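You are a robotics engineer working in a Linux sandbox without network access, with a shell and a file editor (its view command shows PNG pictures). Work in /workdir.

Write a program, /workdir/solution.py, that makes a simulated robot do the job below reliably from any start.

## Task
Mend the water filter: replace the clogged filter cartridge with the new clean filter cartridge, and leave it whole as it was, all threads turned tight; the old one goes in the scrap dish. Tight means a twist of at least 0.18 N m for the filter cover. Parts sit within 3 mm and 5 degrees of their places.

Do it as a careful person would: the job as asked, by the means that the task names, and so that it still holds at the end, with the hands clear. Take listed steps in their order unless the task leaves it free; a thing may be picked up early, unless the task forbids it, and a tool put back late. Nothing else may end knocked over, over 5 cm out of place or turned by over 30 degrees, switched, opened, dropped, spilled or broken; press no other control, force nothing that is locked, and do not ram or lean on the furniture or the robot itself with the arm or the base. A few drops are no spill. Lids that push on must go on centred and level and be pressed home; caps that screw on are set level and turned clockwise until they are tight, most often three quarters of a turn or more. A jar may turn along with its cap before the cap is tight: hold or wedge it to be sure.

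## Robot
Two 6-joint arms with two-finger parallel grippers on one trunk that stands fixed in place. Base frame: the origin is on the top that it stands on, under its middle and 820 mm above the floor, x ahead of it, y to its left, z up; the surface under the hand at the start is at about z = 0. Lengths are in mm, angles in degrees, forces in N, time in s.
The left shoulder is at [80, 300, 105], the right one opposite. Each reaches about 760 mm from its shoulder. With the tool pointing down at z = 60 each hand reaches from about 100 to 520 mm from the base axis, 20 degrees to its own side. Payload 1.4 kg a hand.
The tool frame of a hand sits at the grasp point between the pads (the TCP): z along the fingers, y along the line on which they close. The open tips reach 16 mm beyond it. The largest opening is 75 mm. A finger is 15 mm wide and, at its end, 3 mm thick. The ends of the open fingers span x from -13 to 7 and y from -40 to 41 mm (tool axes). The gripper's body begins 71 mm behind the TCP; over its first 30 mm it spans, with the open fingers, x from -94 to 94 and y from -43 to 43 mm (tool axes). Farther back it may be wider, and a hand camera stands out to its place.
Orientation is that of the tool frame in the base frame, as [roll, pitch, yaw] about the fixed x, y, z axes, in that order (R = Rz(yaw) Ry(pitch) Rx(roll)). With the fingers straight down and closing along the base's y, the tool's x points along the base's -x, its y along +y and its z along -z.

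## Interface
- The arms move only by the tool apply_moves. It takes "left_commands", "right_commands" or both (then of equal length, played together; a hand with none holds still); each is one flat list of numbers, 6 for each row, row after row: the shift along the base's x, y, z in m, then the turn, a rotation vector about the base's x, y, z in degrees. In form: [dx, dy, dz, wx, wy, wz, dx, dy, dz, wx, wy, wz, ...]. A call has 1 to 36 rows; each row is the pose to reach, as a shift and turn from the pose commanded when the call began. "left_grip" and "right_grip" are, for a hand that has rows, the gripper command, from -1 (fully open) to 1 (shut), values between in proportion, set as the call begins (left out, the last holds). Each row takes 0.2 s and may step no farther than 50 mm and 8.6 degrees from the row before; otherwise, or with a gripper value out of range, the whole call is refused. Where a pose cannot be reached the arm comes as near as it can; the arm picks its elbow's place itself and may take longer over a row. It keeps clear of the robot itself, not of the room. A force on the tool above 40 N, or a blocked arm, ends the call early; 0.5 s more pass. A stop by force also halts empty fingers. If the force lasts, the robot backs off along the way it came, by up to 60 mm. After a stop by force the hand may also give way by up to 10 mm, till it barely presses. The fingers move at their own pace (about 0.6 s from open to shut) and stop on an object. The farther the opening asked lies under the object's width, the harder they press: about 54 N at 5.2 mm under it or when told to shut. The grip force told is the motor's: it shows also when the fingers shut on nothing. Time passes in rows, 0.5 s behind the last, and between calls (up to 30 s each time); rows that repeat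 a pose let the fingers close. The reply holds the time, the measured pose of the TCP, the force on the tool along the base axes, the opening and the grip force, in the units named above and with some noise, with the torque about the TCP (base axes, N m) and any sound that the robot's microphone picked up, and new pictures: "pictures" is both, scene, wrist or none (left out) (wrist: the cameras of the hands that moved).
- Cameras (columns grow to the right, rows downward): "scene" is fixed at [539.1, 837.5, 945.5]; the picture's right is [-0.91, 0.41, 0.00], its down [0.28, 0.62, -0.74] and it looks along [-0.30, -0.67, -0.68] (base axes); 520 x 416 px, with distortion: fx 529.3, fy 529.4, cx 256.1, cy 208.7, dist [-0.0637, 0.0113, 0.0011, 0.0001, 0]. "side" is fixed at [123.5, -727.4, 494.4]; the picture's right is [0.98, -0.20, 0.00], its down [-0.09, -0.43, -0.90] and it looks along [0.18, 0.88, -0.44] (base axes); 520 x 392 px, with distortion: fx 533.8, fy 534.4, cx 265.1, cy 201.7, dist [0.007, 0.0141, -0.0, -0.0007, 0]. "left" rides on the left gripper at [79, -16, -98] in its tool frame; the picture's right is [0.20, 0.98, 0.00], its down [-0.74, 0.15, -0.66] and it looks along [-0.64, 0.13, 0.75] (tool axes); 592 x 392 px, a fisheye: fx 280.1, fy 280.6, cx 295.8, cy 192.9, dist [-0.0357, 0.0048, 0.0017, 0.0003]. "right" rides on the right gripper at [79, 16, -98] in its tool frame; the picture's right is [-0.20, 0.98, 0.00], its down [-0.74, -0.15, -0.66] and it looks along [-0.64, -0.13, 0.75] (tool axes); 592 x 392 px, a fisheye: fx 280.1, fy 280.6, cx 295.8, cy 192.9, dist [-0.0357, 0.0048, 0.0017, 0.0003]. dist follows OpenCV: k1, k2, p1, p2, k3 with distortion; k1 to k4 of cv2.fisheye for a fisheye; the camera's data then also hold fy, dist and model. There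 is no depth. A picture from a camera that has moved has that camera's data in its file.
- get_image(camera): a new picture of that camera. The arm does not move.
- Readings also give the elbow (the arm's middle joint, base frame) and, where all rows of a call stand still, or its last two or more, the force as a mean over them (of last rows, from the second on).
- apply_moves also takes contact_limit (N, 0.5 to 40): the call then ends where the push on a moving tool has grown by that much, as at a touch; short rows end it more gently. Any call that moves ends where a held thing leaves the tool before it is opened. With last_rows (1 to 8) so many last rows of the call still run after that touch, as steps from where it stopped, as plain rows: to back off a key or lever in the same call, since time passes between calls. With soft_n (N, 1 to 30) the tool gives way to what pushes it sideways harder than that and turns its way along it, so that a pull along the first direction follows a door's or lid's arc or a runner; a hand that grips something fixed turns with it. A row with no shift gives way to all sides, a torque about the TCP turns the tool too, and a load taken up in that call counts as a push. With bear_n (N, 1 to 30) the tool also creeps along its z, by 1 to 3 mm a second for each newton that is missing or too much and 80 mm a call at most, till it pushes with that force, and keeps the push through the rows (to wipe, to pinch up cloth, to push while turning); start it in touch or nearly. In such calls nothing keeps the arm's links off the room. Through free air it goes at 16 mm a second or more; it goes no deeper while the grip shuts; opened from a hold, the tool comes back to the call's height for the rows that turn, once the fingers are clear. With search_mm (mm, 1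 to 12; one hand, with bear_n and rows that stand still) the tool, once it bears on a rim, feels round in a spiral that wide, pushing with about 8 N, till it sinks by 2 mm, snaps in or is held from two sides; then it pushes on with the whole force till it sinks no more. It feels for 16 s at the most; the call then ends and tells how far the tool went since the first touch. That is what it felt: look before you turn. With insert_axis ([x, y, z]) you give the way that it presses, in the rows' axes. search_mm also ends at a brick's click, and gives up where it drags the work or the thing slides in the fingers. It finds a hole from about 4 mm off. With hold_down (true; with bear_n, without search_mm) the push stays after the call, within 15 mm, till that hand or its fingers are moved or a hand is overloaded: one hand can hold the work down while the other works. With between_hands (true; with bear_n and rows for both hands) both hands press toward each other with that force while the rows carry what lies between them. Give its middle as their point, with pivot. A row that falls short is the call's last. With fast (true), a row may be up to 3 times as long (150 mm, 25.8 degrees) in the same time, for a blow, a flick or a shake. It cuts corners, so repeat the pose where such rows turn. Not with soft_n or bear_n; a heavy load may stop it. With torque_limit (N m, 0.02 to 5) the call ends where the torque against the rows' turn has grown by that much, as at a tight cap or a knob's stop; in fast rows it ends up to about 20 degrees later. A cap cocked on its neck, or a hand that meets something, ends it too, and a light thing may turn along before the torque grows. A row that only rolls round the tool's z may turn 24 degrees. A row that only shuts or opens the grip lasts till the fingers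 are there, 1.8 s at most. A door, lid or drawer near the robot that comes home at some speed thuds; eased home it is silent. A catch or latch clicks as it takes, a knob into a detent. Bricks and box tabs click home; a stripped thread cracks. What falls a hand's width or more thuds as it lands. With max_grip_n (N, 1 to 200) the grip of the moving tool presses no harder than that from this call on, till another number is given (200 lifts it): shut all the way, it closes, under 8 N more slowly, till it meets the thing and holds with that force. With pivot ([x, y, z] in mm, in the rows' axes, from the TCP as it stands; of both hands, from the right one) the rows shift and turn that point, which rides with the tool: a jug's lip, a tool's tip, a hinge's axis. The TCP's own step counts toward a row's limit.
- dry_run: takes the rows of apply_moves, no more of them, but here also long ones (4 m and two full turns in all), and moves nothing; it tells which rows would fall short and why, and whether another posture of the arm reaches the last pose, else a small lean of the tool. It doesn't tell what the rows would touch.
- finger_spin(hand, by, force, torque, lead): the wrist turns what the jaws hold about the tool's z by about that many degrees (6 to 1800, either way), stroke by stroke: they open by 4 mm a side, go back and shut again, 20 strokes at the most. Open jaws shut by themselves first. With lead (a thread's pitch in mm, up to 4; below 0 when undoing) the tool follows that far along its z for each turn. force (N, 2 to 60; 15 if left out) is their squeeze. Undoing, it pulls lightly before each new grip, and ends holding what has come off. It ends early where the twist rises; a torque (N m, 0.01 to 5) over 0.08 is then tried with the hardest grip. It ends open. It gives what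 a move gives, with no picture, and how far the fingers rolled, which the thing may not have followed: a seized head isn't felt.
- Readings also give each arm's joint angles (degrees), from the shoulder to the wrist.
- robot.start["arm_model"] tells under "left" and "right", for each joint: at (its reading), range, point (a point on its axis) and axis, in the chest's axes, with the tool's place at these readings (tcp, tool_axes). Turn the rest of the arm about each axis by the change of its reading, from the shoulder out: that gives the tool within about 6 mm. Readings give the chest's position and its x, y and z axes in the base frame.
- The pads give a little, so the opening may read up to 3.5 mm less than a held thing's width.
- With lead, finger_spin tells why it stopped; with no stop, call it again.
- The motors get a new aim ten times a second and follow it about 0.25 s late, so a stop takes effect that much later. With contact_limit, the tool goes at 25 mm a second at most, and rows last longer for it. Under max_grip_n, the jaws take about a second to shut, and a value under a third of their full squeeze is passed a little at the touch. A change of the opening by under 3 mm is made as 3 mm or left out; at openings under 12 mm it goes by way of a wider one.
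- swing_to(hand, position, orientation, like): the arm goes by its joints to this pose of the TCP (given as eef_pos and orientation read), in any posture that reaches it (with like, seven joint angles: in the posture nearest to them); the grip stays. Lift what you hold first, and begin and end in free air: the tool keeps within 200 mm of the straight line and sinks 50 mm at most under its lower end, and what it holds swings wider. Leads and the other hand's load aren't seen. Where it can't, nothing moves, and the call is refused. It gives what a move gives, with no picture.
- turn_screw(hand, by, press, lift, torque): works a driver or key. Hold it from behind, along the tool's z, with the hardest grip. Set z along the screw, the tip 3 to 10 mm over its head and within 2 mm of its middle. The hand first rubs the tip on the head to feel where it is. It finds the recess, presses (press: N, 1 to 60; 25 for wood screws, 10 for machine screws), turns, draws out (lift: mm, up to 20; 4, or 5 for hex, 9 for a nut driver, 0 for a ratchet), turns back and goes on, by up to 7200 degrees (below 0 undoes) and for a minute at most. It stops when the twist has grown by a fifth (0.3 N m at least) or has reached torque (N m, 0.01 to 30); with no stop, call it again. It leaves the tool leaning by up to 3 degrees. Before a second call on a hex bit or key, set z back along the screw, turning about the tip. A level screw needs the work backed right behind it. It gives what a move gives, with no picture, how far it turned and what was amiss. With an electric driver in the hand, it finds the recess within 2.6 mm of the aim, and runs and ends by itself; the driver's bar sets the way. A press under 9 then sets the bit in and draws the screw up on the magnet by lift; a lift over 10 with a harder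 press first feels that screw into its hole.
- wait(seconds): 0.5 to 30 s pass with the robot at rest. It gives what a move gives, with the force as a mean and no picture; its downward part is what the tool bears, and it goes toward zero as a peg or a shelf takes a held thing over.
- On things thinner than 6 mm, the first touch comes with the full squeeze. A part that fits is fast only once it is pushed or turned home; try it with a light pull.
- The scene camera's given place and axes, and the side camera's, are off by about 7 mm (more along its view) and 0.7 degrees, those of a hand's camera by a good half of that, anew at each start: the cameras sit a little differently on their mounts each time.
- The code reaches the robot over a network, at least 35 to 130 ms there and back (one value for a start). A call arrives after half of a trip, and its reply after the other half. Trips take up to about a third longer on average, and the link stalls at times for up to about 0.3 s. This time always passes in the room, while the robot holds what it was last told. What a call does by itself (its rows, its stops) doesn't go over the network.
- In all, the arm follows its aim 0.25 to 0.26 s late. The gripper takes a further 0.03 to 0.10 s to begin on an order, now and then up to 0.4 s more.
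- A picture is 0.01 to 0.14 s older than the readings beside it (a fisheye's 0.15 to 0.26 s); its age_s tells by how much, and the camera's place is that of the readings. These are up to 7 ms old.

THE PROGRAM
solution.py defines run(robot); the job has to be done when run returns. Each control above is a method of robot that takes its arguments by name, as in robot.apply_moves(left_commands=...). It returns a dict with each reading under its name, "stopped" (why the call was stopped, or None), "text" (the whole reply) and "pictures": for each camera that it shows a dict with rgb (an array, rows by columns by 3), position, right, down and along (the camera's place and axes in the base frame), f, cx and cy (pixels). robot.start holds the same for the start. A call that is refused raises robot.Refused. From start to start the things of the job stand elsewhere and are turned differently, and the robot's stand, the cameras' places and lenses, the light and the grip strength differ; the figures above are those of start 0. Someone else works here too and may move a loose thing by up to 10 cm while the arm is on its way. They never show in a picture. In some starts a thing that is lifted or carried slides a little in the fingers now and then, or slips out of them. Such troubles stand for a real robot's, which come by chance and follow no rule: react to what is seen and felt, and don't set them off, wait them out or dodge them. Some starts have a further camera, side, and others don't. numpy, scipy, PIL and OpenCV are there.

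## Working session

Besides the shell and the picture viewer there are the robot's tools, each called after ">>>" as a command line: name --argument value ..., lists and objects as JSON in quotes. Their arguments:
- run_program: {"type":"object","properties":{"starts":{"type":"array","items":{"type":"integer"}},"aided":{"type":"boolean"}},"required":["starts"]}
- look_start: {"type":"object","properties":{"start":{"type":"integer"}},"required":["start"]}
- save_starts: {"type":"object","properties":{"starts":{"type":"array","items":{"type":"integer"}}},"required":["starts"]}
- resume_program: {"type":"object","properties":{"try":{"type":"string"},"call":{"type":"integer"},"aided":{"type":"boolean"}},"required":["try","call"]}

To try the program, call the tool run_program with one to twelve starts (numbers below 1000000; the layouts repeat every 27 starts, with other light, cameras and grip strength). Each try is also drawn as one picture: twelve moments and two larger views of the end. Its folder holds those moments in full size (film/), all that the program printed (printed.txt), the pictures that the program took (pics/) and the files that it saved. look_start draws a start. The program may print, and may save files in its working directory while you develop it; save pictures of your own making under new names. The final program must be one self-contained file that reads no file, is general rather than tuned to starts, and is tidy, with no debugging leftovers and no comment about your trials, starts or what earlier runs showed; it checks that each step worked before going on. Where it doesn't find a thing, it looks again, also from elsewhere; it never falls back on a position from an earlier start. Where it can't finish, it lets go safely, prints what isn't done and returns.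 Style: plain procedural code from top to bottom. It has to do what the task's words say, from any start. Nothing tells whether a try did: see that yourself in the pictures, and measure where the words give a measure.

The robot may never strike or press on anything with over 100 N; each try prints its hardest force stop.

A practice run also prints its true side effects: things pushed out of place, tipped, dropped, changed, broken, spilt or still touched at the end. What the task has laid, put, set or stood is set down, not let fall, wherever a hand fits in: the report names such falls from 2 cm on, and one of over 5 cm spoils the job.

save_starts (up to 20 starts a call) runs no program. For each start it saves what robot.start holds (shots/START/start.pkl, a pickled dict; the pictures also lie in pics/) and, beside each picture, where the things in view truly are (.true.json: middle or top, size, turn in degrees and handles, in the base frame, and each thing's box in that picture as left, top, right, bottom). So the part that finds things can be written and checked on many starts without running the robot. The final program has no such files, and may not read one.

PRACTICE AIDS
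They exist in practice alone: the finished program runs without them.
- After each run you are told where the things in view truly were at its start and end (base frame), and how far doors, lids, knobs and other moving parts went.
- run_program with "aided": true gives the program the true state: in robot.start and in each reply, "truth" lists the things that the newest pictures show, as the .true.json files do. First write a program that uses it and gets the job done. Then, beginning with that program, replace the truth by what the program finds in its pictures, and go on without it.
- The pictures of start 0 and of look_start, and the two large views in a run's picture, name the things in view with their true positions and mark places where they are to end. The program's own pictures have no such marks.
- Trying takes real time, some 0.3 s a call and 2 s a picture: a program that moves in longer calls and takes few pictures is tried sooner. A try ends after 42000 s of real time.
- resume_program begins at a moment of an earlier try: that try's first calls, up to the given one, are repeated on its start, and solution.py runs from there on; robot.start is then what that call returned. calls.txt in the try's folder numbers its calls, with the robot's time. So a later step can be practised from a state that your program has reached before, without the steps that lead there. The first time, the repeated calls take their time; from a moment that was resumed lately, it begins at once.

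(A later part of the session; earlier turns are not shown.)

```bash
cd /workdir && ls && wc -l src/*.py && cat src/1_head.py src/2_*.py
```

```text
__pycache__
an1.py
an2.py
an3.py
an4.py
an5.py
an6.py
build.sh
cal.py
chaos.py
dev.py
drill.py
ds.sh
e1.py
e2.py
e3.py
e4.py
e5.py
e6.py
e7.py
e8.py
e9.py
ed.py
final.py
kin.py
lg.sh
lib0.py
mont.py
off.py
pics
plot.py
rg.sh
runs
shots
sm.sh
solution.py
src
start0
t1.py
t10.py
t11.py
t12.py
t13.py
t14.py
t15.py
t16.py
t17.py
t18.py
t19.py
t2.py
t20.py
t21.py
t22.py
t23.py
t24.py
t25.py
t26.py
t27.py
t28.py
t29.py
t3.py
t30.py
t31.py
t32.py
t33.py
t34.py
t35.py
t36.py
t37.py
t38.py
t39.py
t4.py
t5.py
t6.py
t7.py
t8.py
t9.py
tmp
v.py
vis0.py
  139 src/1_head.py
  120 src/2_arm.py
  235 src/3_eye.py
  107 src/4_moves.py
  226 src/5_parts.py
  482 src/6_hands.py
  172 src/7_job.py
 1481 total
"""Replace the cartridge of the water filter with the right hand.

The cover is unscrewed and stood aside, the gasket and the strainer are taken off the old cartridge, the cartridges are
swapped, and everything goes back in the reverse order. All places come from the hand's camera.

Lengths are in mm and angles in degrees. Poses are 4 x 4 matrices. Unless said otherwise they are given in the board's
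frame: origin on the table under the filter's axis, z up, y along the board towards the end that carries the dish.
"""
import cv2
import numpy as np
from numpy.linalg import inv, norm
from scipy.ndimage import gaussian_filter, gaussian_filter1d, map_coordinates
from scipy.spatial.transform import Rotation

# The work board: mat (x from, x to, y from, y to), socket block (half x, half y, top) and pegs (x, y, radius, top).
MAT = (-99.2, 88.8, -197.9, 340.7)
MAT_Z = 12.0
BLOCK = (39.3, 43.3, 22.7)
PEGS = ((-25.1, -163.8, 15.0, 29.0), (-77.3, -93.5, 9.0, 29.0))
DISH_HALF, DISH_FLOOR, DISH_TOP = 55.0, 16.0, 32.0

# The filter: its housing, the top of the stub of a cartridge in it, the shut cover's height, and the thread.
HOUSING_RADIUS, HOUSING_TOP, STUB_TOP = 29.0, 64.0, 106.0
SHUT_Z, THREAD_PITCH = 49.0, 3.0

# One stroke of the wrist on the cover, and the twist in N m that is surely over 0.18 despite the joints' friction.
STROKE, TIGHT_TWIST = 160.0, 0.5

# The parts, each with its origin in the middle of its underside.
#   radius, length: its round body; neck, height: the radius and the top of what stands out above that
#   shape: the corners (radius, height) that it can rest on
#   seat, entry: its height on the filter's axis, and that of what it must slip over or into on its way there
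#   play: how far off its seat it may seem when it sits there; aside: where on the mat it is stood by choice
#   tips, depth, pitch, force: the fingertips' height on it, the length that they grip, their lean and their squeeze
#   slant: the most pitch at which the hand can stand it on the mat; rocks: the most lean from which it rights itself
#   face: the ring by which it is sought (colour, inner radius, outer radius, height)
#   rims: round edges (radius, below 0 for a hole's; height; which half shows); walls: (radius, from, to)
#   marks: circles of a known colour (colour, radius, height, whether on a wall); sure: the share of edges that must show
CARTRIDGE = dict(radius=21.0, length=60.0, neck=4.5, height=76.0, shape=((21.0, 0.0), (21.0, 60.0), (4.5, 76.0)),
                 seat=30.0, entry=HOUSING_TOP, play=3.0, aside=(45, -110),
                 tips=41.0, depth=19.0, force=30, slant=52, rocks=23,
                 rims=((20.7, 59.7, "both"), (20.7, 52.5, "near"), (4.3, 76.0, "far"), (20.8, 0.0, "near")),
                 walls=((4.5, 61.0, 75.0), (20.5, 2.0, 50.0)), sure=0.45)
DISC = dict(neck=0.0, entry=STUB_TOP, play=2.3, pitch=5, slant=32, rocks=60, walls=())
PARTS = {
    "cover": dict(radius=32.0, length=60.0, neck=18.5, height=78.0, shape=((32.0, 0.0), (32.0, 55.0), (17.5, 78.0)),
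                  seat=58.0, entry=HOUSING_TOP, play=3.5, aside=(-35, -105),
                  tips=30.0, depth=20.0, pitch=10, force=200, slant=52, rocks=23,
                  face=("not mat", 0, 32, 56), rims=((-5.0, 78.0, "both"), (32.0, 0.0, "near"), (-29.0, 0.0, "both")),
                  walls=((32.0, 2.0, 50.0),), sure=0.45,
                  marks=(("not white", 2.5, 78, False), ("not mat", 25, 58, False), ("not black", 11, 78, False),
                         ("not brown", 32, 25, True))),
    "gasket": dict(DISC, radius=12.5, length=5.0, height=5.0, shape=((12.5, 0.0), (12.5, 5.0)),
                   seat=99.0, aside=(-58, 78), tips=0.5, depth=4.0, force=6, face=("red", 6.5, 12.5, 5),
                   rims=((12.5, 5.0, "far"), (12.5, 0.0, "near"), (-5.5, 5.0, "near")),
                   sure=0.55, marks=(("red", 9, 5, False),)),
    "strainer": dict(DISC, radius=21.0, length=9.0, height=9.0, shape=((21.0, 0.0), (21.0, 9.0)),
                     seat=90.0, aside=(-50, 135), tips=2.5, depth=6.0, force=15, face=("white", 17, 21, 7),
                     rims=((21.2, 9.0, "far"), (21.2, 0.0, "near"), (-19.0, 9.0, "near"), (-5.3, 9.0, "near")),
                     sure=0.67, marks=(("white", 20, 9, False), ("not red", 10, 12, False))),
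    "old cartridge": dict(CARTRIDGE, pitch=35, face=("brown", 0, 17, 25),
                          marks=(("tan", 13, 60, False), ("tan", 21, 56, True), ("tan", 2, 69, True),
                                 ("tan", 21, 44, True), ("dark", 21, 44, True))),
    "new cartridge": dict(CARTRIDGE, pitch=5, face=("blue", 0, 21, 60),
                          marks=(("blue", 13, 60, False), ("blue", 21, 56, True), ("blue", 2, 69, True),
                                 ("not blue", 21, 44, True))),
}
STACK = ["new cartridge", "strainer", "gasket", "cover"]

# The gripper: how far the fingertips lie beyond the TCP, the widest opening, the room it should have, and its fingers.
TIP, FULL_GAP, ROOM = 16.0, 75.0, 10.0
JOINTS = [0, 1, 3, 4, 5, 6]
FINGERS = (((7, -20, -43), (7, -14.7, -31), (7, -6, -2), (7, -2.7, 14.5), (7, 0, 15), (-4.5, 0, 15), (-20, 0, -3),
            (-34.7, 0, -22), (-44, 0, -37), (-55, -10, -71), (7, -30, -71)),
           ((7, 30, -71), (-50, 10, -71), (-37, 0, -40), (-26.4, 0, -25.3), (-16.3, 0, -3.4), (-3.2, 0, 13.7),
            (7, 0, 14.5), (7, 2.5, 14.7), (7, 5.8, -2.9), (7, 11, -20), (7, 20, -43)))

# Turns of the hand away from its easiest direction, in the order of choice, and the most that it leans on a part.
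YAW_CHOICES = np.array(sorted(range(96, -97, -12), key=abs))
MOST_PITCH = 55

# The span in x and in y over which things are sought, and places to look over it from (x, y, turn of the hand).
SURROUNDINGS = ((-260, 160), (-280, 400))
STATIONS = ((-40, -30, 0), (-20, 120, 0), (-30, -160, -30), (70, -20, 30), (-130, -10, 10), (-130, -100, -20))

ARM = {}
EYE = {}
WORK = {}


class Trouble(Exception):
    """A step did not work and could not be put right."""


class Slipped(Exception):
    """The held part has left the fingers."""


# ---------------------------------------------------------------- poses

def shift(x=0.0, y=0.0, z=0.0):
    pose = np.eye(4)
    pose[:3, 3] = x, y, z
    return pose


def turn(x=0.0, y=0.0, z=0.0):
    pose = np.eye(4)
    pose[:3, :3] = cv2.Rodrigues(np.radians(np.array([x, y, z], float)))[0]
    return pose


def twist(six):
    return shift(*six[:3]) @ turn(*six[3:6])


def rotation_vector(matrix):
    return Rotation.from_matrix(matrix[:3, :3]).as_rotvec(degrees=True)


def carry_points(pose, points):
    return np.asarray(points, float) @ pose[:3, :3].T + pose[:3, 3]


def blend(first, last, share):
    """The pose that lies this share of the way from first to last."""
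    pose = turn(*share * rotation_vector(last[:3, :3] @ first[:3, :3].T)) @ first
    pose[:3, 3] = first[:3, 3] + share * (last[:3, 3] - first[:3, 3])
    return pose


def lean_of(pose):
    return np.degrees(np.arccos(np.clip(pose[2, 2], -1, 1)))


def wrap(angle, period=360.0):
    return (angle + period / 2) % period - period / 2


# ---------------------------------------------------------------- the arm, in its own readings

def set_up_arm(robot):
    model = robot.start["arm_model"]["right"]
    chest = np.array(robot.start["chest position"])
    axes = np.array(model["axis"])[JOINTS]
    left, _, right = np.linalg.svd(np.array(model["tool_axes"]).T)
    tool = shift(*(np.array(model["tcp"]) + chest))
    tool[:3, :3] = left @ right
    ARM.clear()
    ARM.update(at=np.array(model["at"])[JOINTS], range=np.array(model["range"])[JOINTS], tool=tool,
               axes=axes / norm(axes, axis=1)[:, None], points=np.array(model["point"])[JOINTS] + chest,
               lag=np.array([0.4, 1.2, 0.95, 0.8, 0.8, 0.65]), lead=np.zeros(3))
    ARM["range"][2, 0] = max(ARM["range"][2, 0], 35.0)
    take_readings(robot.start)
    ARM["command"] = ARM["joints"].copy()


def forward(joints, slopes=False):
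    """The tool's pose in the base frame, and if asked its change for each degree of each joint."""
    pose, axes, points = np.eye(4), [], []
    for axis, point, angle in zip(ARM["axes"], ARM["points"], joints - ARM["at"]):
        axes.append(pose[:3, :3] @ axis)
        points.append(pose[:3, :3] @ point + pose[:3, 3])
        link = turn(*axis * angle)
        link[:3, 3] = point - link[:3, :3] @ point
        pose = pose @ link
    pose = pose @ ARM["tool"]
    if not slopes:
        return pose
    return pose, np.vstack([np.radians(np.cross(axes, pose[:3, 3] - np.array(points))).T, np.array(axes).T])


def inverse(pose, joints):
    """The joint angles near the given ones that bring the tool to a pose of the base frame, or None."""
    joints = np.array(joints, float)
    for _ in range(40):
        now, slopes = forward(joints, True)
        error = np.r_[pose[:3, 3] - now[:3, 3], rotation_vector(pose[:3, :3] @ now[:3, :3].T)]
        if norm(error) < 0.005:
            return joints
        step = np.linalg.solve(slopes.T @ slopes + 1e-4 * np.eye(6), slopes.T @ error)
        joints += step * min(1.0, 20.0 / np.abs(step).max())
    return None


def take_readings(reply):
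    pose = shift(*reply["right_eef_pos"])
    pose[:3, :3] = Rotation.from_euler("xyz", reply["right_orientation"], degrees=True).as_matrix()
    read = np.array(reply["right_joint angles"])[JOINTS]
    solved = inverse(pose, read)
    ARM.update(reply=reply, pose=pose, joints=read if solved is None else solved, gap=reply["right_finger_gap"])


def send(robot, commands, **options):
    """Play joint commands as rows. Tells whether all of them ran."""
    steps = [ARM["command"]]
    for command in commands:
        last = steps[-1]
        first, second = forward(last), forward(command)
        spin = rotation_vector(inv(first) @ second)
        count = int(max(norm(second[:3, 3] - first[:3, 3]) / 45, norm(spin) / 8)) + 1
        steps += [last + (command - last) * (k + 1) / count for k in range(count)]
    steps = steps[1:]
    while steps:
        origin, rows = forward(ARM["command"]), []
        for command in steps[:36]:
            pose = forward(command)
            spin = rotation_vector(pose[:3, :3] @ origin[:3, :3].T)
            if norm(spin) > 170:
                break
            rows.append(np.r_[(pose[:3, 3] - origin[:3, 3]) / 1000, spin])
        reply = robot.apply_moves(right_commands=np.ravel(rows).tolist(), **options)
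        take_readings(reply)
        ARM["command"], steps = np.array(steps[len(rows) - 1]), steps[len(rows):]
        if reply["stopped"] or "out of reach" in reply["text"]:
            ARM["command"] = ARM["joints"].copy()
            return False
    return True


def pause(robot):
    take_readings(robot.wait(seconds=0.5))


def follow(robot, path, free=True, **options):
    """Run the joints through a path, each led by as much as its friction holds it back. In free air, learn that lag."""
    track = np.vstack([ARM["joints"], path])
    travel = np.diff(track, axis=0)
    side = np.clip((travel + np.vstack([travel[1:], travel[-1:]])) / 0.1, -1, 1)
    last_way = track[-1] - track[-4]
    side[-2:] = np.clip(last_way / 0.1, -1, 1)
    shoulder_load = [min(-forward(joints, True)[1][2, 1], 7.7) / 6 for joints in path]
    side[:, 1] *= shoulder_load
    done = send(robot, path + side * ARM["lag"], **options)
    lost = "left the tool" in ARM["reply"]["text"]
    pause(robot)
    if WORK["held"] and (lost or ARM["gap"] < 2 * PARTS[WORK["held"]]["radius"] - 8):
        raise Slipped
    if done and free:
        ARM["lag"] += 0.12 * (np.abs(last_way) > 0.3) * side[-1] * np.clip(track[-1] - ARM["joints"], -0.6, 0.6)
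    return done


def eased(count):
    """Shares of a way for so many rows, with a gentle beginning and end."""
    share = np.arange(1, count + 1) / count
    return share - 0.6 * np.sin(2 * np.pi * share) / (2 * np.pi)


def set_gap(robot, gap, force=200):
    """Move the fingers, with the joints slack in the middle of their friction, and wait till they stand."""
    send(robot, [ARM["joints"]] * 3, right_grip=float(np.clip(1 - 2 * gap / FULL_GAP, -1, 1)), max_grip_n=force)
    for _ in range(8):
        before = ARM["gap"]
        pause(robot)
        if abs(ARM["gap"] - before) < 0.3:
            break
```

```bash
cd /workdir && cat src/3_*.py
```

```text
# ---------------------------------------------------------------- the hand's camera

def set_up_eye(robot):
    """Begin the estimate of 24 errors: the board's pose, the joints' zeros, the camera's mount and the joints' play."""
    picture = robot.start["pictures"]["right"]
    left, _, right = np.linalg.svd(np.array([picture["right"], picture["down"], picture["along"]]).T)
    camera = shift(*picture["position"])
    camera[:3, :3] = left @ right
    spread = [15, 15, 1, 0.2, 0.2, 3] + [1.5] * 6 + [3, 3, 3, 0.6, 0.6, 0.6] + [0.2] * 6
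    EYE.clear()
    EYE.update(lens=picture, mount=inv(ARM["pose"]) @ camera, board=np.eye(4), errors=np.zeros(24),
               doubt=np.diag(np.square(spread, dtype=float)), mat=np.array([115.0, 138.0, 138.0]))


def tool_pose(joints, errors=None):
    errors = EYE["errors"] if errors is None else errors
    return inv(EYE["board"] @ twist(errors[:6])) @ forward(joints + errors[6:12] + errors[18:])


def camera_mount(errors=None):
    return EYE["mount"] @ twist((EYE["errors"] if errors is None else errors)[12:18])


def to_pixels(camera, points):
    lens = EYE["lens"]
    x, y, z = np.moveaxis(carry_points(inv(camera), points), -1, 0)
    radius = np.hypot(x, y) + 1e-9
    angle = np.arctan2(radius, z)
    scale = angle * np.polyval(np.r_[lens["dist"][::-1], 1.0], angle ** 2) / radius
    return np.stack([lens["cx"] + lens["f"] * scale * x, lens["cy"] + lens["fy"] * scale * y], axis=-1)


def sample(image, pixels):
    if image.ndim == 3:
        return np.stack([sample(image[..., k], pixels) for k in range(3)], axis=-1)
    return map_coordinates(image, [pixels[..., 1], pixels[..., 0]], order=1, mode="constant")


def ramp(value, low, high):
    return np.clip((value - low) / (high - low), 0.0, 1.0)


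def strokes(corners, step):
    """Points along a chain of straight lines, each paired with one a little farther on."""
    corners, points = np.array(corners, float), []
    for first, last in zip(corners, corners[1:]):
        count = max(1, int(norm(last - first) / step))
        on = first + ((np.arange(count) + 0.5) / count)[:, None] * (last - first)
        points.append([on, on + 0.1 * (last - first) / norm(last - first)])
    return np.concatenate(points, axis=1)


def circle(radius, z, count=60):
    angles = -np.arange(count) * 2 * np.pi / count - np.array([[0.0], [0.01]])
    return np.stack([radius * np.cos(angles), radius * np.sin(angles), z + 0 * angles], axis=-1)


def finger_outlines(gap):
    """The two fingers' outlines in the tool frame, as the camera sees them."""
    return [np.array(corners) + [0, side * gap / 2, 0] for side, corners in zip((-1, 1), FINGERS)]


def silhouette(camera, name, pose):
    """The corners of a patch of the picture that covers a part."""
    part = PARTS[name]
    rims = ((part["radius"], -2), (part["radius"], part["length"] + 4), (part["neck"], part["height"]))
    points = carry_points(pose, np.vstack([circle(radius + 3, z)[0] for radius, z in rims]))
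    return cv2.convexHull(to_pixels(camera, points).round().astype(np.int32))


def mat_colours(view):
    """The colours that show where the mat is."""
    xs, ys = np.meshgrid(np.linspace(MAT[0] + 8, MAT[1] - 8, 24), np.linspace(MAT[2] + 8, MAT[3] - 8, 70))
    pixels = to_pixels(view["camera"], np.stack([xs, ys, MAT_Z + 0 * xs], axis=-1))
    return sample(view["raw"], pixels)[sample(view["open"], pixels) > 0.99] + 10


def colour_maps(view):
    """How much each pixel looks like each thing, with the mat as the measure of light and colour."""
    seen = mat_colours(view)
    tint = np.log(seen / EYE["mat"])
    seen = seen[(np.ptp(tint, axis=1) < 0.25) & (np.abs(tint[:, 1]) < 0.9)]
    if len(seen) > 40:
        EYE["mat"] = np.median(seen, axis=0)
    view["rgb"] = (view["raw"] + 10) / EYE["mat"]
    red, light, blue = np.moveaxis(np.log(view["rgb"]), -1, 0)
    red, blue = red - light, blue - light
    mat = ramp(np.hypot(red, blue), 0.24, 0.14) * ramp(light, -1.0, -0.7) * ramp(light, 0.45, 0.3)
    maps = dict(mat=mat, dark=ramp(light, -0.3, -0.55), black=ramp(light, -1.2, -1.7),
                brown=ramp(light, -0.55, -0.85) * ramp(red, 0.3, 0.45) * ramp(red, 0.95, 0.8),
                wood=ramp(red - blue, 0.12, 0.28) * ramp(light, -0.6, -0.3),
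                red=ramp(red + blue + 0.15 * light, 0.1, 0.28) * ramp(red, 0.4, 0.55),
                blue=ramp(blue - red, 0.15, 0.4),
                white=ramp(light + blue, -0.4, 0.1) * ramp(red - blue, 0.65, 0.45) * ramp(red + light / 5, 0.04, 0.11),
                tan=ramp(red - blue, 0.3, 0.5) * ramp(red, 1.2, 0.95),
                yellow=ramp(-blue - red, 0.35, 0.55) * ramp(red, -0.15, -0.05))
    maps.update({"not " + colour: 1 - share for colour, share in maps.items()})
    slope = np.hypot(*(norm(cv2.Sobel(view["rgb"], -1, *order), axis=2) for order in ((1, 0), (0, 1))))
    view.update(maps, contrast=cv2.GaussianBlur(np.sqrt(np.minimum(slope, 1.5)), (0, 0), 0.8) * view["clear"])


def take_view(robot):
    raw = robot.get_image(camera="right")["pictures"]["right"]["rgb"].astype(float)
    return make_view(raw)


def make_view(raw):
    rows, columns = np.indices(raw.shape[:2])
    clear = (np.hypot(columns - EYE["lens"]["cx"], rows - EYE["lens"]["cy"]) < 288) & (rows < 305)
    clear = np.pad(clear[3:-3, 3:-3], 3).astype(np.uint8)
    for outline in finger_outlines(ARM["gap"]):
        corners = to_pixels(camera_mount(), strokes(outline, 3)[0]).round().astype(np.int32)
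        cv2.fillPoly(clear, [corners], 0)
        cv2.polylines(clear, [corners], True, 0, 5)
    unhidden = clear.copy()
    if WORK.get("held"):
        cv2.fillConvexPoly(unhidden, silhouette(camera_mount(), WORK["held"], WORK["in hand"]), 0)
    view = dict(raw=raw, clear=clear.astype(float), open=unhidden.astype(float),
                camera=tool_pose(ARM["joints"]) @ camera_mount())
    colour_maps(view)
    return view


def find_edges(view, looks, outline, reach):
    """Seek across an outline for a step between looks, a list of pairs of maps for its inner and its outer side.

    Gives the edges, their normals, and which of them are good."""
    along = outline[1] - outline[0]
    normals = np.c_[along[:, 1], -along[:, 0]] / (norm(along, axis=1)[:, None] + 1e-12)
    steps = np.arange(-reach - 3, reach + 3.1, 0.5)
    line = outline[0][:, None] + steps[None, :, None] * normals[:, None]
    slope = norm(gaussian_filter1d(sample(view["rgb"], line), 1.5, axis=1, order=1), axis=2)
    before, after = np.roll(slope, 1, axis=1), np.roll(slope, -1, axis=1)
    merit = sum(np.roll(sample(inner, line), 3, axis=1) * np.roll(sample(outer, line), -4, axis=1)
                for inner, outer in looks)
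    merit *= (slope >= before) & (slope > after) & (np.abs(steps) <= reach)
    merit *= ramp(slope, 0.01, 0.08) * (1 - 0.4 * np.abs(steps) / reach)
    best = np.arange(len(line)), merit.argmax(axis=1)
    bend = np.minimum(before[best] - 2 * slope[best] + after[best], -1e-9)
    offsets = steps[best[1]] + 0.25 * np.clip((before[best] - after[best]) / bend, -1, 1)
    return outline[0] + offsets[:, None] * normals, normals, merit[best] > 0.12


def fit_outline(view, looks, draw, mean, doubt, reaches, noise=0.6):
    """Bring an outline onto the picture's edges. draw(values) gives its pixels; mean and doubt are the prior.

    Gives the values, their covariance, and which of the outline's points lie on an edge."""
    values, prior = np.array(mean, float), inv(doubt)
    for reach in reaches:
        edges, normals, good = find_edges(view, looks, draw(values), reach)
        for _ in range(3):
            tries = values + np.vstack([np.zeros(len(values)), 0.01 * np.eye(len(values))])
            misses = np.array([((draw(each)[0] - edges) * normals).sum(axis=1) for each in tries])
            slopes = (misses[1:] - misses[0]) / 0.01
            weights = good / (1 + (misses[0] / (0.2 * reach)) ** 2) / max(noise, 0.15 * reach) ** 2
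            information = prior + (slopes * weights) @ slopes.T
            values -= np.linalg.solve(information, slopes @ (weights * misses[0]) + prior @ (values - mean))
    return values, inv(information), good & (np.abs(misses[0]) < 1.0)


def top_view(camera, image, z, xs, ys):
    grid = np.meshgrid(xs, ys, [z], indexing="ij")
    return sample(image, to_pixels(camera, np.stack(grid, axis=-1)[:, :, 0]))


def fit_fingers(view):
    """Correct the camera's mount by where the fingers show. Tells whether both were seen well."""
    outlines = [strokes(outline, 1.0) for outline in finger_outlines(ARM["gap"])]
    outlines = [outline[:, outline[0, :, 2] > -22] for outline in outlines]
    points = np.concatenate(outlines, axis=1)
    errors, doubt, good = fit_outline(view, [(view["dark"], view["not dark"])],
                                      lambda errors: to_pixels(camera_mount(errors), points),
                                      EYE["errors"], EYE["doubt"], (24, 16, 10, 5, 3, 2), noise=1.0)
    seen = min(part.mean() for part in np.split(good, [outlines[0].shape[1]])) > 0.6
    if seen:
        EYE.update(errors=errors, doubt=doubt)
    return seen


def board_outline(camera):
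    """The borders of the mat: the board's rim, and the outline of the block as seen from the camera."""
    (x0, x1, y0, y1), (x, y, top) = MAT, BLOCK
    parts = [strokes([(x0, y0, MAT_Z), (x0, y1, MAT_Z), (x1, y1, MAT_Z), (x1, y0, MAT_Z), (x0, y0, MAT_Z)], 5)]
    corners = [(-x, -y), (x, -y), (x, y), (-x, y), (-x, -y)]
    facing = [camera[1, 3] < -y, camera[0, 3] > x, camera[1, 3] > y, camera[0, 3] < -x]
    for first, last, faces in zip(corners, corners[1:], facing):
        z = MAT_Z if faces else top
        parts.append(strokes([(*first, z), (*last, z)], 4))
    return np.concatenate(parts, axis=1)


def fit_board(view, reaches):
    """Correct the errors by where the mat's borders show. Tells whether enough of them was seen."""
    mean, doubt = EYE["errors"].copy(), EYE["doubt"].copy()
    mean[18:] = doubt[18:] = doubt[:, 18:] = 0
    doubt += np.diag(np.square([0.5, 0.5, 0.1, 0.03, 0.03, 0.1] + [0.02] * 6 + [0.0] * 6 + [0.2] * 6))
    points = board_outline(view["camera"])
    points = points[:, sample(view["open"], to_pixels(view["camera"], points[0])) > 0.5]
    errors, doubt, good = fit_outline(
        view, [(view["mat"] * view["open"], view["wood"] * view["open"])],
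        lambda errors: to_pixels(tool_pose(ARM["joints"], errors) @ camera_mount(errors), points),
        mean, doubt, reaches)
    view["share"] = good.sum(), len(good)
    if good.sum() < max(25, 0.3 * len(good)):
        return False
    EYE.update(errors=errors, doubt=doubt)
    view["camera"] = tool_pose(ARM["joints"]) @ camera_mount()
    return True


def find_board(view):
    """Search the table for the mat with its block. Tells whether it was found."""
    camera, step, best = forward(ARM["joints"]) @ camera_mount(), 4.0, (0.0, None)
    blueness = np.clip(np.log((view["raw"][..., 2] + 10) / (view["raw"][..., 0] + 10)) + 0.25, -0.25, 0.25)
    xs, ys = np.arange(MAT[0] - 20, MAT[1] + 20, step), np.arange(MAT[2] - 20, MAT[3] - 120, step)
    x, y = np.meshgrid(xs, ys, indexing="ij")
    pattern = np.where((x > MAT[0]) & (x < MAT[1]) & (y > MAT[2]), 1.0, -1.0)
    pattern[(np.abs(x) < BLOCK[0]) & (np.abs(y) < BLOCK[1])] = -1.0
    for yaw in range(-30, 31, 2):
        table = top_view(turn(z=-yaw) @ camera, blueness * view["clear"], MAT_Z,
                         np.arange(-100, 700, step), np.arange(-600, 500, step))
        scores = cv2.matchTemplate(table.astype(np.float32), pattern.astype(np.float32), cv2.TM_CCOEFF_NORMED)
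        row, column = np.unravel_index(scores.argmax(), scores.shape)
        if scores.max() > best[0]:
            best = scores.max(), turn(z=yaw) @ shift(row * step - 100 - xs[0], column * step - 600 - ys[0])
    view["score"] = best[0]
    if best[0] < 0.35:
        return False
    EYE["board"] = best[1]
    view["camera"] = tool_pose(ARM["joints"]) @ camera_mount()
    EYE["mat"] = np.median(np.vstack([mat_colours(view), EYE["mat"]]), axis=0)
    colour_maps(view)
    return fit_board(view, (16, 10, 6, 3, 2))
```

```bash
cd /workdir && cat src/4_*.py
```

```text
# ---------------------------------------------------------------- moves in the board's frame

def hand_pose(point, yaw, pitch):
    """The tool at a point, fingers down and leaning by pitch towards the direction yaw."""
    return shift(*point) @ turn(z=yaw) @ turn(y=180 - pitch)


def tool_now():
    return tool_pose(ARM["joints"])


def outward(point):
    """The direction from the arm's first joint to a point."""
    way = np.array(point[:2]) - carry_points(inv(EYE["board"]), ARM["points"][0])[:2]
    return np.degrees(np.arctan2(way[1], way[0]))


def joints_for(pose, near=None):
    """The readings at which the tool truly has this pose, or None if it is out of reach."""
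    errors = EYE["errors"]
    offsets = errors[6:12] + errors[18:]
    joints = inverse(EYE["board"] @ twist(errors[:6]) @ pose, (ARM["at"] if near is None else near) + offsets)
    if joints is None:
        return None
    joints -= offsets
    return joints if (joints > ARM["range"][:, 0] + 2.5).all() and (joints < ARM["range"][:, 1] - 2.5).all() else None


def within_reach(pose):
    """Whether the arm gets to a pose with some turn of the wrist to spare, clear of the mast and of both arms' feet."""
    joints, foot = joints_for(pose), ARM["points"][0, :2]
    tips, back, front = carry_points(EYE["board"] @ pose, [(0, 0, 0), (100, 0, -100), (-110, 0, -120)])[:, :2]
    clear = norm(tips - foot) > 170 and back[0] > 10 and norm(front - foot * [1, -1]) > 80
    return clear and joints is not None and abs(joints[5]) < ARM["range"][5, 1] - 8


def leaning_reach(pose, near):
    """Like joints_for, but the tool leans outward as far as it must to get there."""
    place, yaw = shift(*pose[:3, 3]), outward(pose[:3, 3])
    for lean in range(60):
        joints = joints_for(place @ turn(z=yaw) @ turn(y=-lean) @ turn(z=-yaw) @ inv(place) @ pose, near)
        if joints is not None:
            return joints
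    raise Trouble("a place is out of the arm's reach")


def shares_to(pose, step):
    """The rows' shares of the way to a pose, at about step mm a row."""
    way = inv(tool_now()) @ pose
    return eased(int(max(4, norm(way[:3, 3]) / step, 3 * norm(rotation_vector(way)) / step)) + 1)


def move(robot, pose, step=14.0, **options):
    """Go straight to a pose. Tells whether the move ran to its end."""
    first, path = tool_now(), [ARM["joints"]]
    for share in shares_to(pose, step):
        path.append(leaning_reach(blend(first, pose, share), path[-1]))
    return follow(robot, path[1:], **options)


def glide(robot, pose):
    """Go straight to a pose through free air. The hand turns the way that its joints allow, however far that is."""
    first, last, path = tool_now(), leaning_reach(pose, None), [ARM["joints"]]
    for share in shares_to(pose, 14.0):
        between = tool_pose(path[0] + share * (last - path[0]))
        between[:3, 3] = blend(first, pose, share)[:3, 3]
        path.append(leaning_reach(between, path[-1]))
    follow(robot, path[1:])


def trim(robot, point, goal, across, up):
    """Bring a point of the tool to a goal, to within across and up, with the shoulder and two joints of the wrist.

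    The joints stick and then jump, so one that is off draws back and comes again. The others stay put."""
    used, off = np.eye(6)[[1, 3, 4]], np.zeros(3, bool)
    for attempt in range(10):
        joints = ARM["joints"]
        now = carry_points(tool_pose(joints), point)
        slopes = np.array([carry_points(tool_pose(joints + each), point) - now for each in used])
        angles = np.linalg.solve(slopes.T, goal - now)
        ARM["lead"] = np.clip(ARM["lead"] + 0.3 * off * angles, -0.5, 0.5)
        off = np.abs(angles) * norm(slopes, axis=1) > np.array([up, across, across]) * (1 + 0.1 * attempt)
        say("   trim", now - goal, off, ARM["lead"])
        if not off.any():
            break
        aim = joints + (off * (angles + ARM["lead"])) @ used
        follow(robot, aim - np.outer([1, 1, 1, 0.6, 0.25, 0], (off * [0.6, 1.0, 0.8]) @ used), free=False)


def shoulder_turn(joints, depth):
    """The change of the joints that lowers the tool by depth with the shoulder alone."""
    return np.eye(6)[1] * depth / -forward(joints, True)[1][2, 1]


def sink(robot, depth, **options):
    """Lower the tool with the shoulder alone, so that the other joints stay put."""
    path = ARM["joints"] + np.outer(eased(int(abs(depth) / 3) + 3), shoulder_turn(ARM["joints"], depth))
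    follow(robot, path, free=False, **options)


def look(robot):
    """Take a picture and correct the hand's pose by it."""
    view = take_view(robot)
    view["placed"] = fit_board(view, (8, 4, 2)) or fit_board(view, (24, 14, 8, 4, 2))
    return view
```

```bash
cd /workdir && cat src/5_*.py
```

```text
# ---------------------------------------------------------------- finding the parts

def out_of_housing(points):
    return (norm(points[:, :2], axis=1) > HOUSING_RADIUS - 3) | (points[:, 2] > HOUSING_TOP + 6)


def part_outline(name, pose, camera):
    """The edges of a part that the camera can see, in the part's frame."""
    part, edges = PARTS[name], []
    *eye, eye_height = carry_points(inv(pose), camera[:3, 3])
    for radius, z, half in part["rims"]:
        points = circle(abs(radius), z, int(1.6 * abs(radius)) + 20)[::1 if radius * (eye_height - z) > 0 else -1]
        near = (points[0, :, :2] * (eye - points[0, :, :2])).sum(axis=1) > 0
        if radius < 0 and (eye_height < z) == (z > 0):
            continue
        if eye_height < z:
            half = "near" if z else "both"
        edges.append(points if half == "both" else points[:, near == (half == "near")])
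    for radius, low, high in part["walls"]:
        for side in (-1, 1) if norm(eye) > 1.2 * radius else ():
            angle = np.arctan2(eye[1], eye[0]) + side * np.arccos(radius / norm(eye))
            ends = [(radius * np.cos(angle), radius * np.sin(angle), z) for z in (low, high)]
            edges.append(strokes(ends[::-side], 3.5))
    if name == "cover":
        top = circle(part["neck"], part["height"], 6)[0]
        for first, last in zip(top, np.roll(top, -1, axis=0)):
            middle, down = (first + last)[:2] / 2, [0, 0, part["length"] - part["height"]]
            facing = middle @ (eye - middle) > 0.15 * norm(middle) * norm(eye - middle)
            if facing or eye_height > part["height"]:
                edges.append(strokes([first, last, last + down, first + down, first][:5 if facing else 2], 2.5))
    edges = np.concatenate(edges, axis=1)
    if eye_height < part["length"]:
        above = np.maximum(edges[0, :, 2:] - part["length"], 0)
        passing = edges[0, :, :2] + (eye - edges[0, :, :2]) * above / (above + part["length"] - eye_height)
        edges = edges[:, (norm(passing, axis=1) > part["radius"] - 2) | (edges[0, :, 2] == 0)]
    return edges[:, out_of_housing(carry_points(pose, edges[0]))]


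def colour_match(view, name, pose, steps):
    """How well the colours of a part's marks show, by the worst and the mean of them, for each shift of its pose."""
    eye, shares = carry_points(inv(pose), view["camera"][:3, 3]), []
    for colour, radius, z, on_wall in PARTS[name]["marks"]:
        points = circle(radius, z, 16)[0]
        normals = points * [1, 1, 0] / radius if on_wall else [0, 0, 1]
        points = carry_points(pose, points[(normals * (eye - points)).sum(axis=1) > 0.25 * norm(eye - points, axis=1)])
        if out_of_housing(points).any():
            pixels = to_pixels(view["camera"], points[out_of_housing(points)] + steps[:, None])
            clear = sample(view["clear"], pixels)
            shares.append(((sample(view[colour], pixels) * clear).sum(axis=1) + 0.1) / (clear.sum(axis=1) + 0.25))
    return (np.min(shares, axis=0) + np.mean(shares, axis=0)) / 2 if shares else np.zeros(len(steps))


def merit_of(found):
    return found[1]


def grid(x, y, z, step):
    """Shifts of up to so much either way."""
    return np.mgrid[-x:x + 0.01:step, -y:y + 0.01:step, -z:z + 0.01:step].reshape(3, -1).T


def guesses_for(views, name, poses, steps):
    """These poses, each shifted by the step that best suits a part's edges and colours, the likeliest first."""
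    found = []
    for pose in poses:
        scores = np.zeros(len(steps))
        for view in views:
            points = carry_points(pose, part_outline(name, pose, view["camera"])[0])
            edges = sample(view["contrast"], to_pixels(view["camera"], points + steps[:, None]))
            scores += edges.sum(axis=1) / (len(points) + 1) + 0.25 * colour_match(view, name, pose, steps)
        found.append((shift(*steps[scores.argmax()]) @ pose, scores.max()))
    return [pose for pose, _ in sorted(found, key=merit_of, reverse=True)]


def fit_part(view, name, pose, spread, frame=None):
    """Fit a part that may be off by spread: three shifts and three turns in a frame.

    Gives its pose, and a merit that is above 0 if this is the part."""
    part, frame = PARTS[name], shift(*pose[:3, 3]) if frame is None else frame
    outline = part_outline(name, pose, view["camera"])

    def placed(values):
        return frame @ twist(values) @ inv(frame) @ pose

    def draw(values):
        return to_pixels(view["camera"], carry_points(placed(values), outline))

    colour, clear = view[part["face"][0]], view["clear"]
    looks = [(0.4 * clear, clear), (0.6 * colour * clear, (1 - colour) * clear)]
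    values, _, good = fit_outline(view, looks, draw, np.zeros(6), np.diag(np.square(spread) + 1e-6), (4, 3, 2))
    share = good.sum() / max((sample(clear, draw(values)[0]) > 0.5).sum(), 0.6 * len(good), 20)
    colours = colour_match(view, name, placed(values), np.zeros((1, 3)))[0]
    view["debug"] = share, colours
    return placed(values), min(share - part["sure"], 5 * (colours - 0.5))


def matches(view, colour, z, inside, outside):
    """Places on a level where a colour fills the pattern inside and not the one outside, the likeliest first."""
    half = len(inside) // 2
    xs, ys = (np.arange(low - 2 * half, high + 2 * half, 2.0) for low, high in SURROUNDINGS)
    table = top_view(view["camera"], (2 * view[colour] - 1) * view["open"], z, xs, ys)
    filled, around, shown = (cv2.matchTemplate(np.float32(image), np.float32(pattern / pattern.sum()), cv2.TM_CCORR)
                             for image, pattern in ((table, inside), (table, outside), (table > 0.1, inside)))
    scores, found = (filled - around) / 2 * (shown > 0.15), []
    while len(found) < 5 and scores.max() > 0.3:
        row, column = np.unravel_index(scores.argmax(), scores.shape)
        found.append((xs[row + half], ys[column + half]))
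        scores[max(row - 8, 0):row + 9, max(column - 8, 0):column + 9] = -1
    return found


def spot_dish(view):
    """Note the dish's place, if it shows for the first time or from well above."""
    half, (*eye, eye_height) = int(DISH_HALF / 2) + 10, view["camera"][:3, 3]
    square = 2 * np.abs(np.mgrid[-half:half + 1, -half:half + 1]).max(axis=0)
    found = matches(view, "yellow", DISH_TOP - 8, square < DISH_HALF, square > DISH_HALF + 4)
    if found and ("dish" not in WORK or norm(np.subtract(found[0], eye)) < 1.5 * (eye_height - DISH_TOP + 8)):
        WORK["dish"] = np.array(found[0])


def ground(x, y):
    """The height of what a thing would stand on at a place."""
    if np.hypot(x, y) < HOUSING_RADIUS + 8:
        return HOUSING_TOP
    if abs(x) < BLOCK[0] and abs(y) < BLOCK[1]:
        return BLOCK[2]
    if "dish" in WORK and np.abs(WORK["dish"] - (x, y)).max() < DISH_HALF:
        return DISH_FLOOR
    return MAT_Z if MAT[0] - 6 < x < MAT[1] + 6 and MAT[2] - 6 < y < MAT[3] + 6 else 0.0


def spot_at(view, name, pose, rise=0.0):
    """Seek a part within some mm of a pose, and up to about rise off its height. Gives its pose and merit."""
    yaws = range(-30, 30, 6) if name == "cover" else (0,)
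    guess = guesses_for([view], name, [pose @ turn(z=yaw) for yaw in yaws], grid(8, 8, 0, 0.8))[0]
    return fit_part(view, name, guess, [2, 2, rise, 0.5, 0.5, 5 * (name == "cover")])


def spot_standing(view, name, levels):
    """Seek a part that stands upright on one of these levels. Gives its pose or None."""
    colour, inner, outer, height = PARTS[name]["face"]
    half = int(PARTS[name]["radius"] / 2) + 6
    radius = 2 * np.hypot(*np.mgrid[-half:half + 1, -half:half + 1])
    inside, outside = (radius >= inner) & (radius <= outer), np.abs(radius - PARTS[name]["radius"] - 6.5) < 3.5
    best = (None, 0.1)
    for level in levels:
        for x, y in matches(view, colour, level + height, inside, outside):
            if ground(x, y) == level:
                best = max(best, spot_at(view, name, shift(x, y, level)), key=merit_of)
    return best[0]


def middle_of(name, pose):
    return pose @ shift(z=PARTS[name]["length"] / 2)


def lowest(name, pose):
    """The height of a part's lowest point."""
    return pose[2, 3] + min(along * pose[2, 2] - radius * norm(pose[:2, 2]) for radius, along in PARTS[name]["shape"])


def spot_loose(views, name, poses, steps):
    """Seek a part near any of these poses, free to lean. Gives its pose, and its merit in the two best views.

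    The last view tells its distance only roughly, so if it is near the ground, it is moved onto it along the line of sight."""
    spread, fits = [4, 4, 4, 8, 8, 8 * (name == "cover")], []
    for pose in guesses_for(views, name, poses, steps)[:8 * len(views)]:
        merits = []
        for view in views * 2:
            pose, merit = fit_part(view, name, pose, spread, middle_of(name, pose))
            merits.append(merit)
        fits.append((pose, np.mean(sorted(merits[len(views):])[-2:])))
    pose, merit = max(fits, key=merit_of)
    middle = middle_of(name, pose)[:3, 3]
    sight, height = middle - views[-1]["camera"][:3, 3], lowest(name, pose) - min(ground(*middle[:2]), MAT_Z)
    if height < 2.5:
        pose = shift(*-sight * height / sight[2]) @ pose
    return pose, merit - 0.1 if height > -8 else -1.0


def spot_around(view, name, pose):
    """Seek a part that may be some mm and some degrees off a pose in any direction."""
    middle = middle_of(name, pose)
    poses = [middle @ turn(*by) @ inv(middle) @ pose for by in grid(10, 10, 20 * (name == "cover"), 10)]
    return spot_loose([view], name, poses, grid(8, 8, 8, 2))


def spot_fallen(views, name, point):
    """Seek a part whose middle is near a point, however it is turned."""
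    part, poses = PARTS[name], []
    for lean in range(0, 181 if part["neck"] else 91, 10):
        for heading in np.linspace(0, 360, int(35 * np.sin(np.radians(lean))) + 1, endpoint=False):
            for spin in (0, 30) if name == "cover" else (0,):
                poses.append(shift(*point) @ turn(z=heading) @ turn(y=lean) @ turn(z=spin) @ shift(z=-part["length"] / 2))
    guesses = [pose for view in views for pose in guesses_for([view], name, poses, grid(24, 24, 0, 2))[:20]]
    return spot_loose(views, name, guesses, grid(10, 10, 16, 2))


def changes_in(view, before, name):
    """Map where a view differs from an earlier one from that place, but for soft shadows and the other parts."""
    target = carry_points(view["camera"], (0, 0, 250))
    drift = to_pixels(view["camera"], target) - to_pixels(before["camera"], target)
    earlier = cv2.warpAffine(before["rgb"], np.c_[np.eye(2), drift], view["clear"].shape[::-1], borderValue=(1, 1, 1))
    ratio = cv2.GaussianBlur(np.log(view["rgb"] / earlier), (0, 0), 1.0)
    ratio -= np.median(ratio[view["clear"] > 0], axis=0)
    changed = ramp(np.ptp(ratio, axis=2) + 0.3 * np.abs(ratio.mean(axis=2)), 0.12, 0.28)
    changed = cv2.morphologyEx(changed, cv2.MORPH_OPEN, np.ones((4, 4)))
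    changed = changed * (0.7 + 1.5 * view[PARTS[name]["face"][0]]) - 0.3
    for other, pose in [*before["at"].items(), *(each for each in WORK["at"].items() if each[0] != name)]:
        cv2.fillConvexPoly(changed, silhouette(view["camera"], other, pose), 0)
    return changed * view["clear"]


def changed_places(views, name):
    """The points where a part would best explain what has changed in the stations' views, the likeliest first."""
    size, step, found = PARTS[name]["radius"], 3.0, []
    xs, ys = (np.arange(low, high, step) for low, high in SURROUNDINGS)
    z = MAT_Z + min(size, PARTS[name]["length"])
    votes = sum(top_view(view["camera"], changes_in(view, before, name), z, xs, ys)
                for view, before in zip(views, WORK["before"]))
    votes = gaussian_filter(votes, 0.6 * size / step)
    while len(found) < 5 and votes.max() > 0:
        row, column = np.unravel_index(votes.argmax(), votes.shape)
        found.append((xs[row], ys[column], z))
        votes[np.hypot(xs[:, None] - xs[row], ys - ys[column]) < size + 20] = 0
    return found
```

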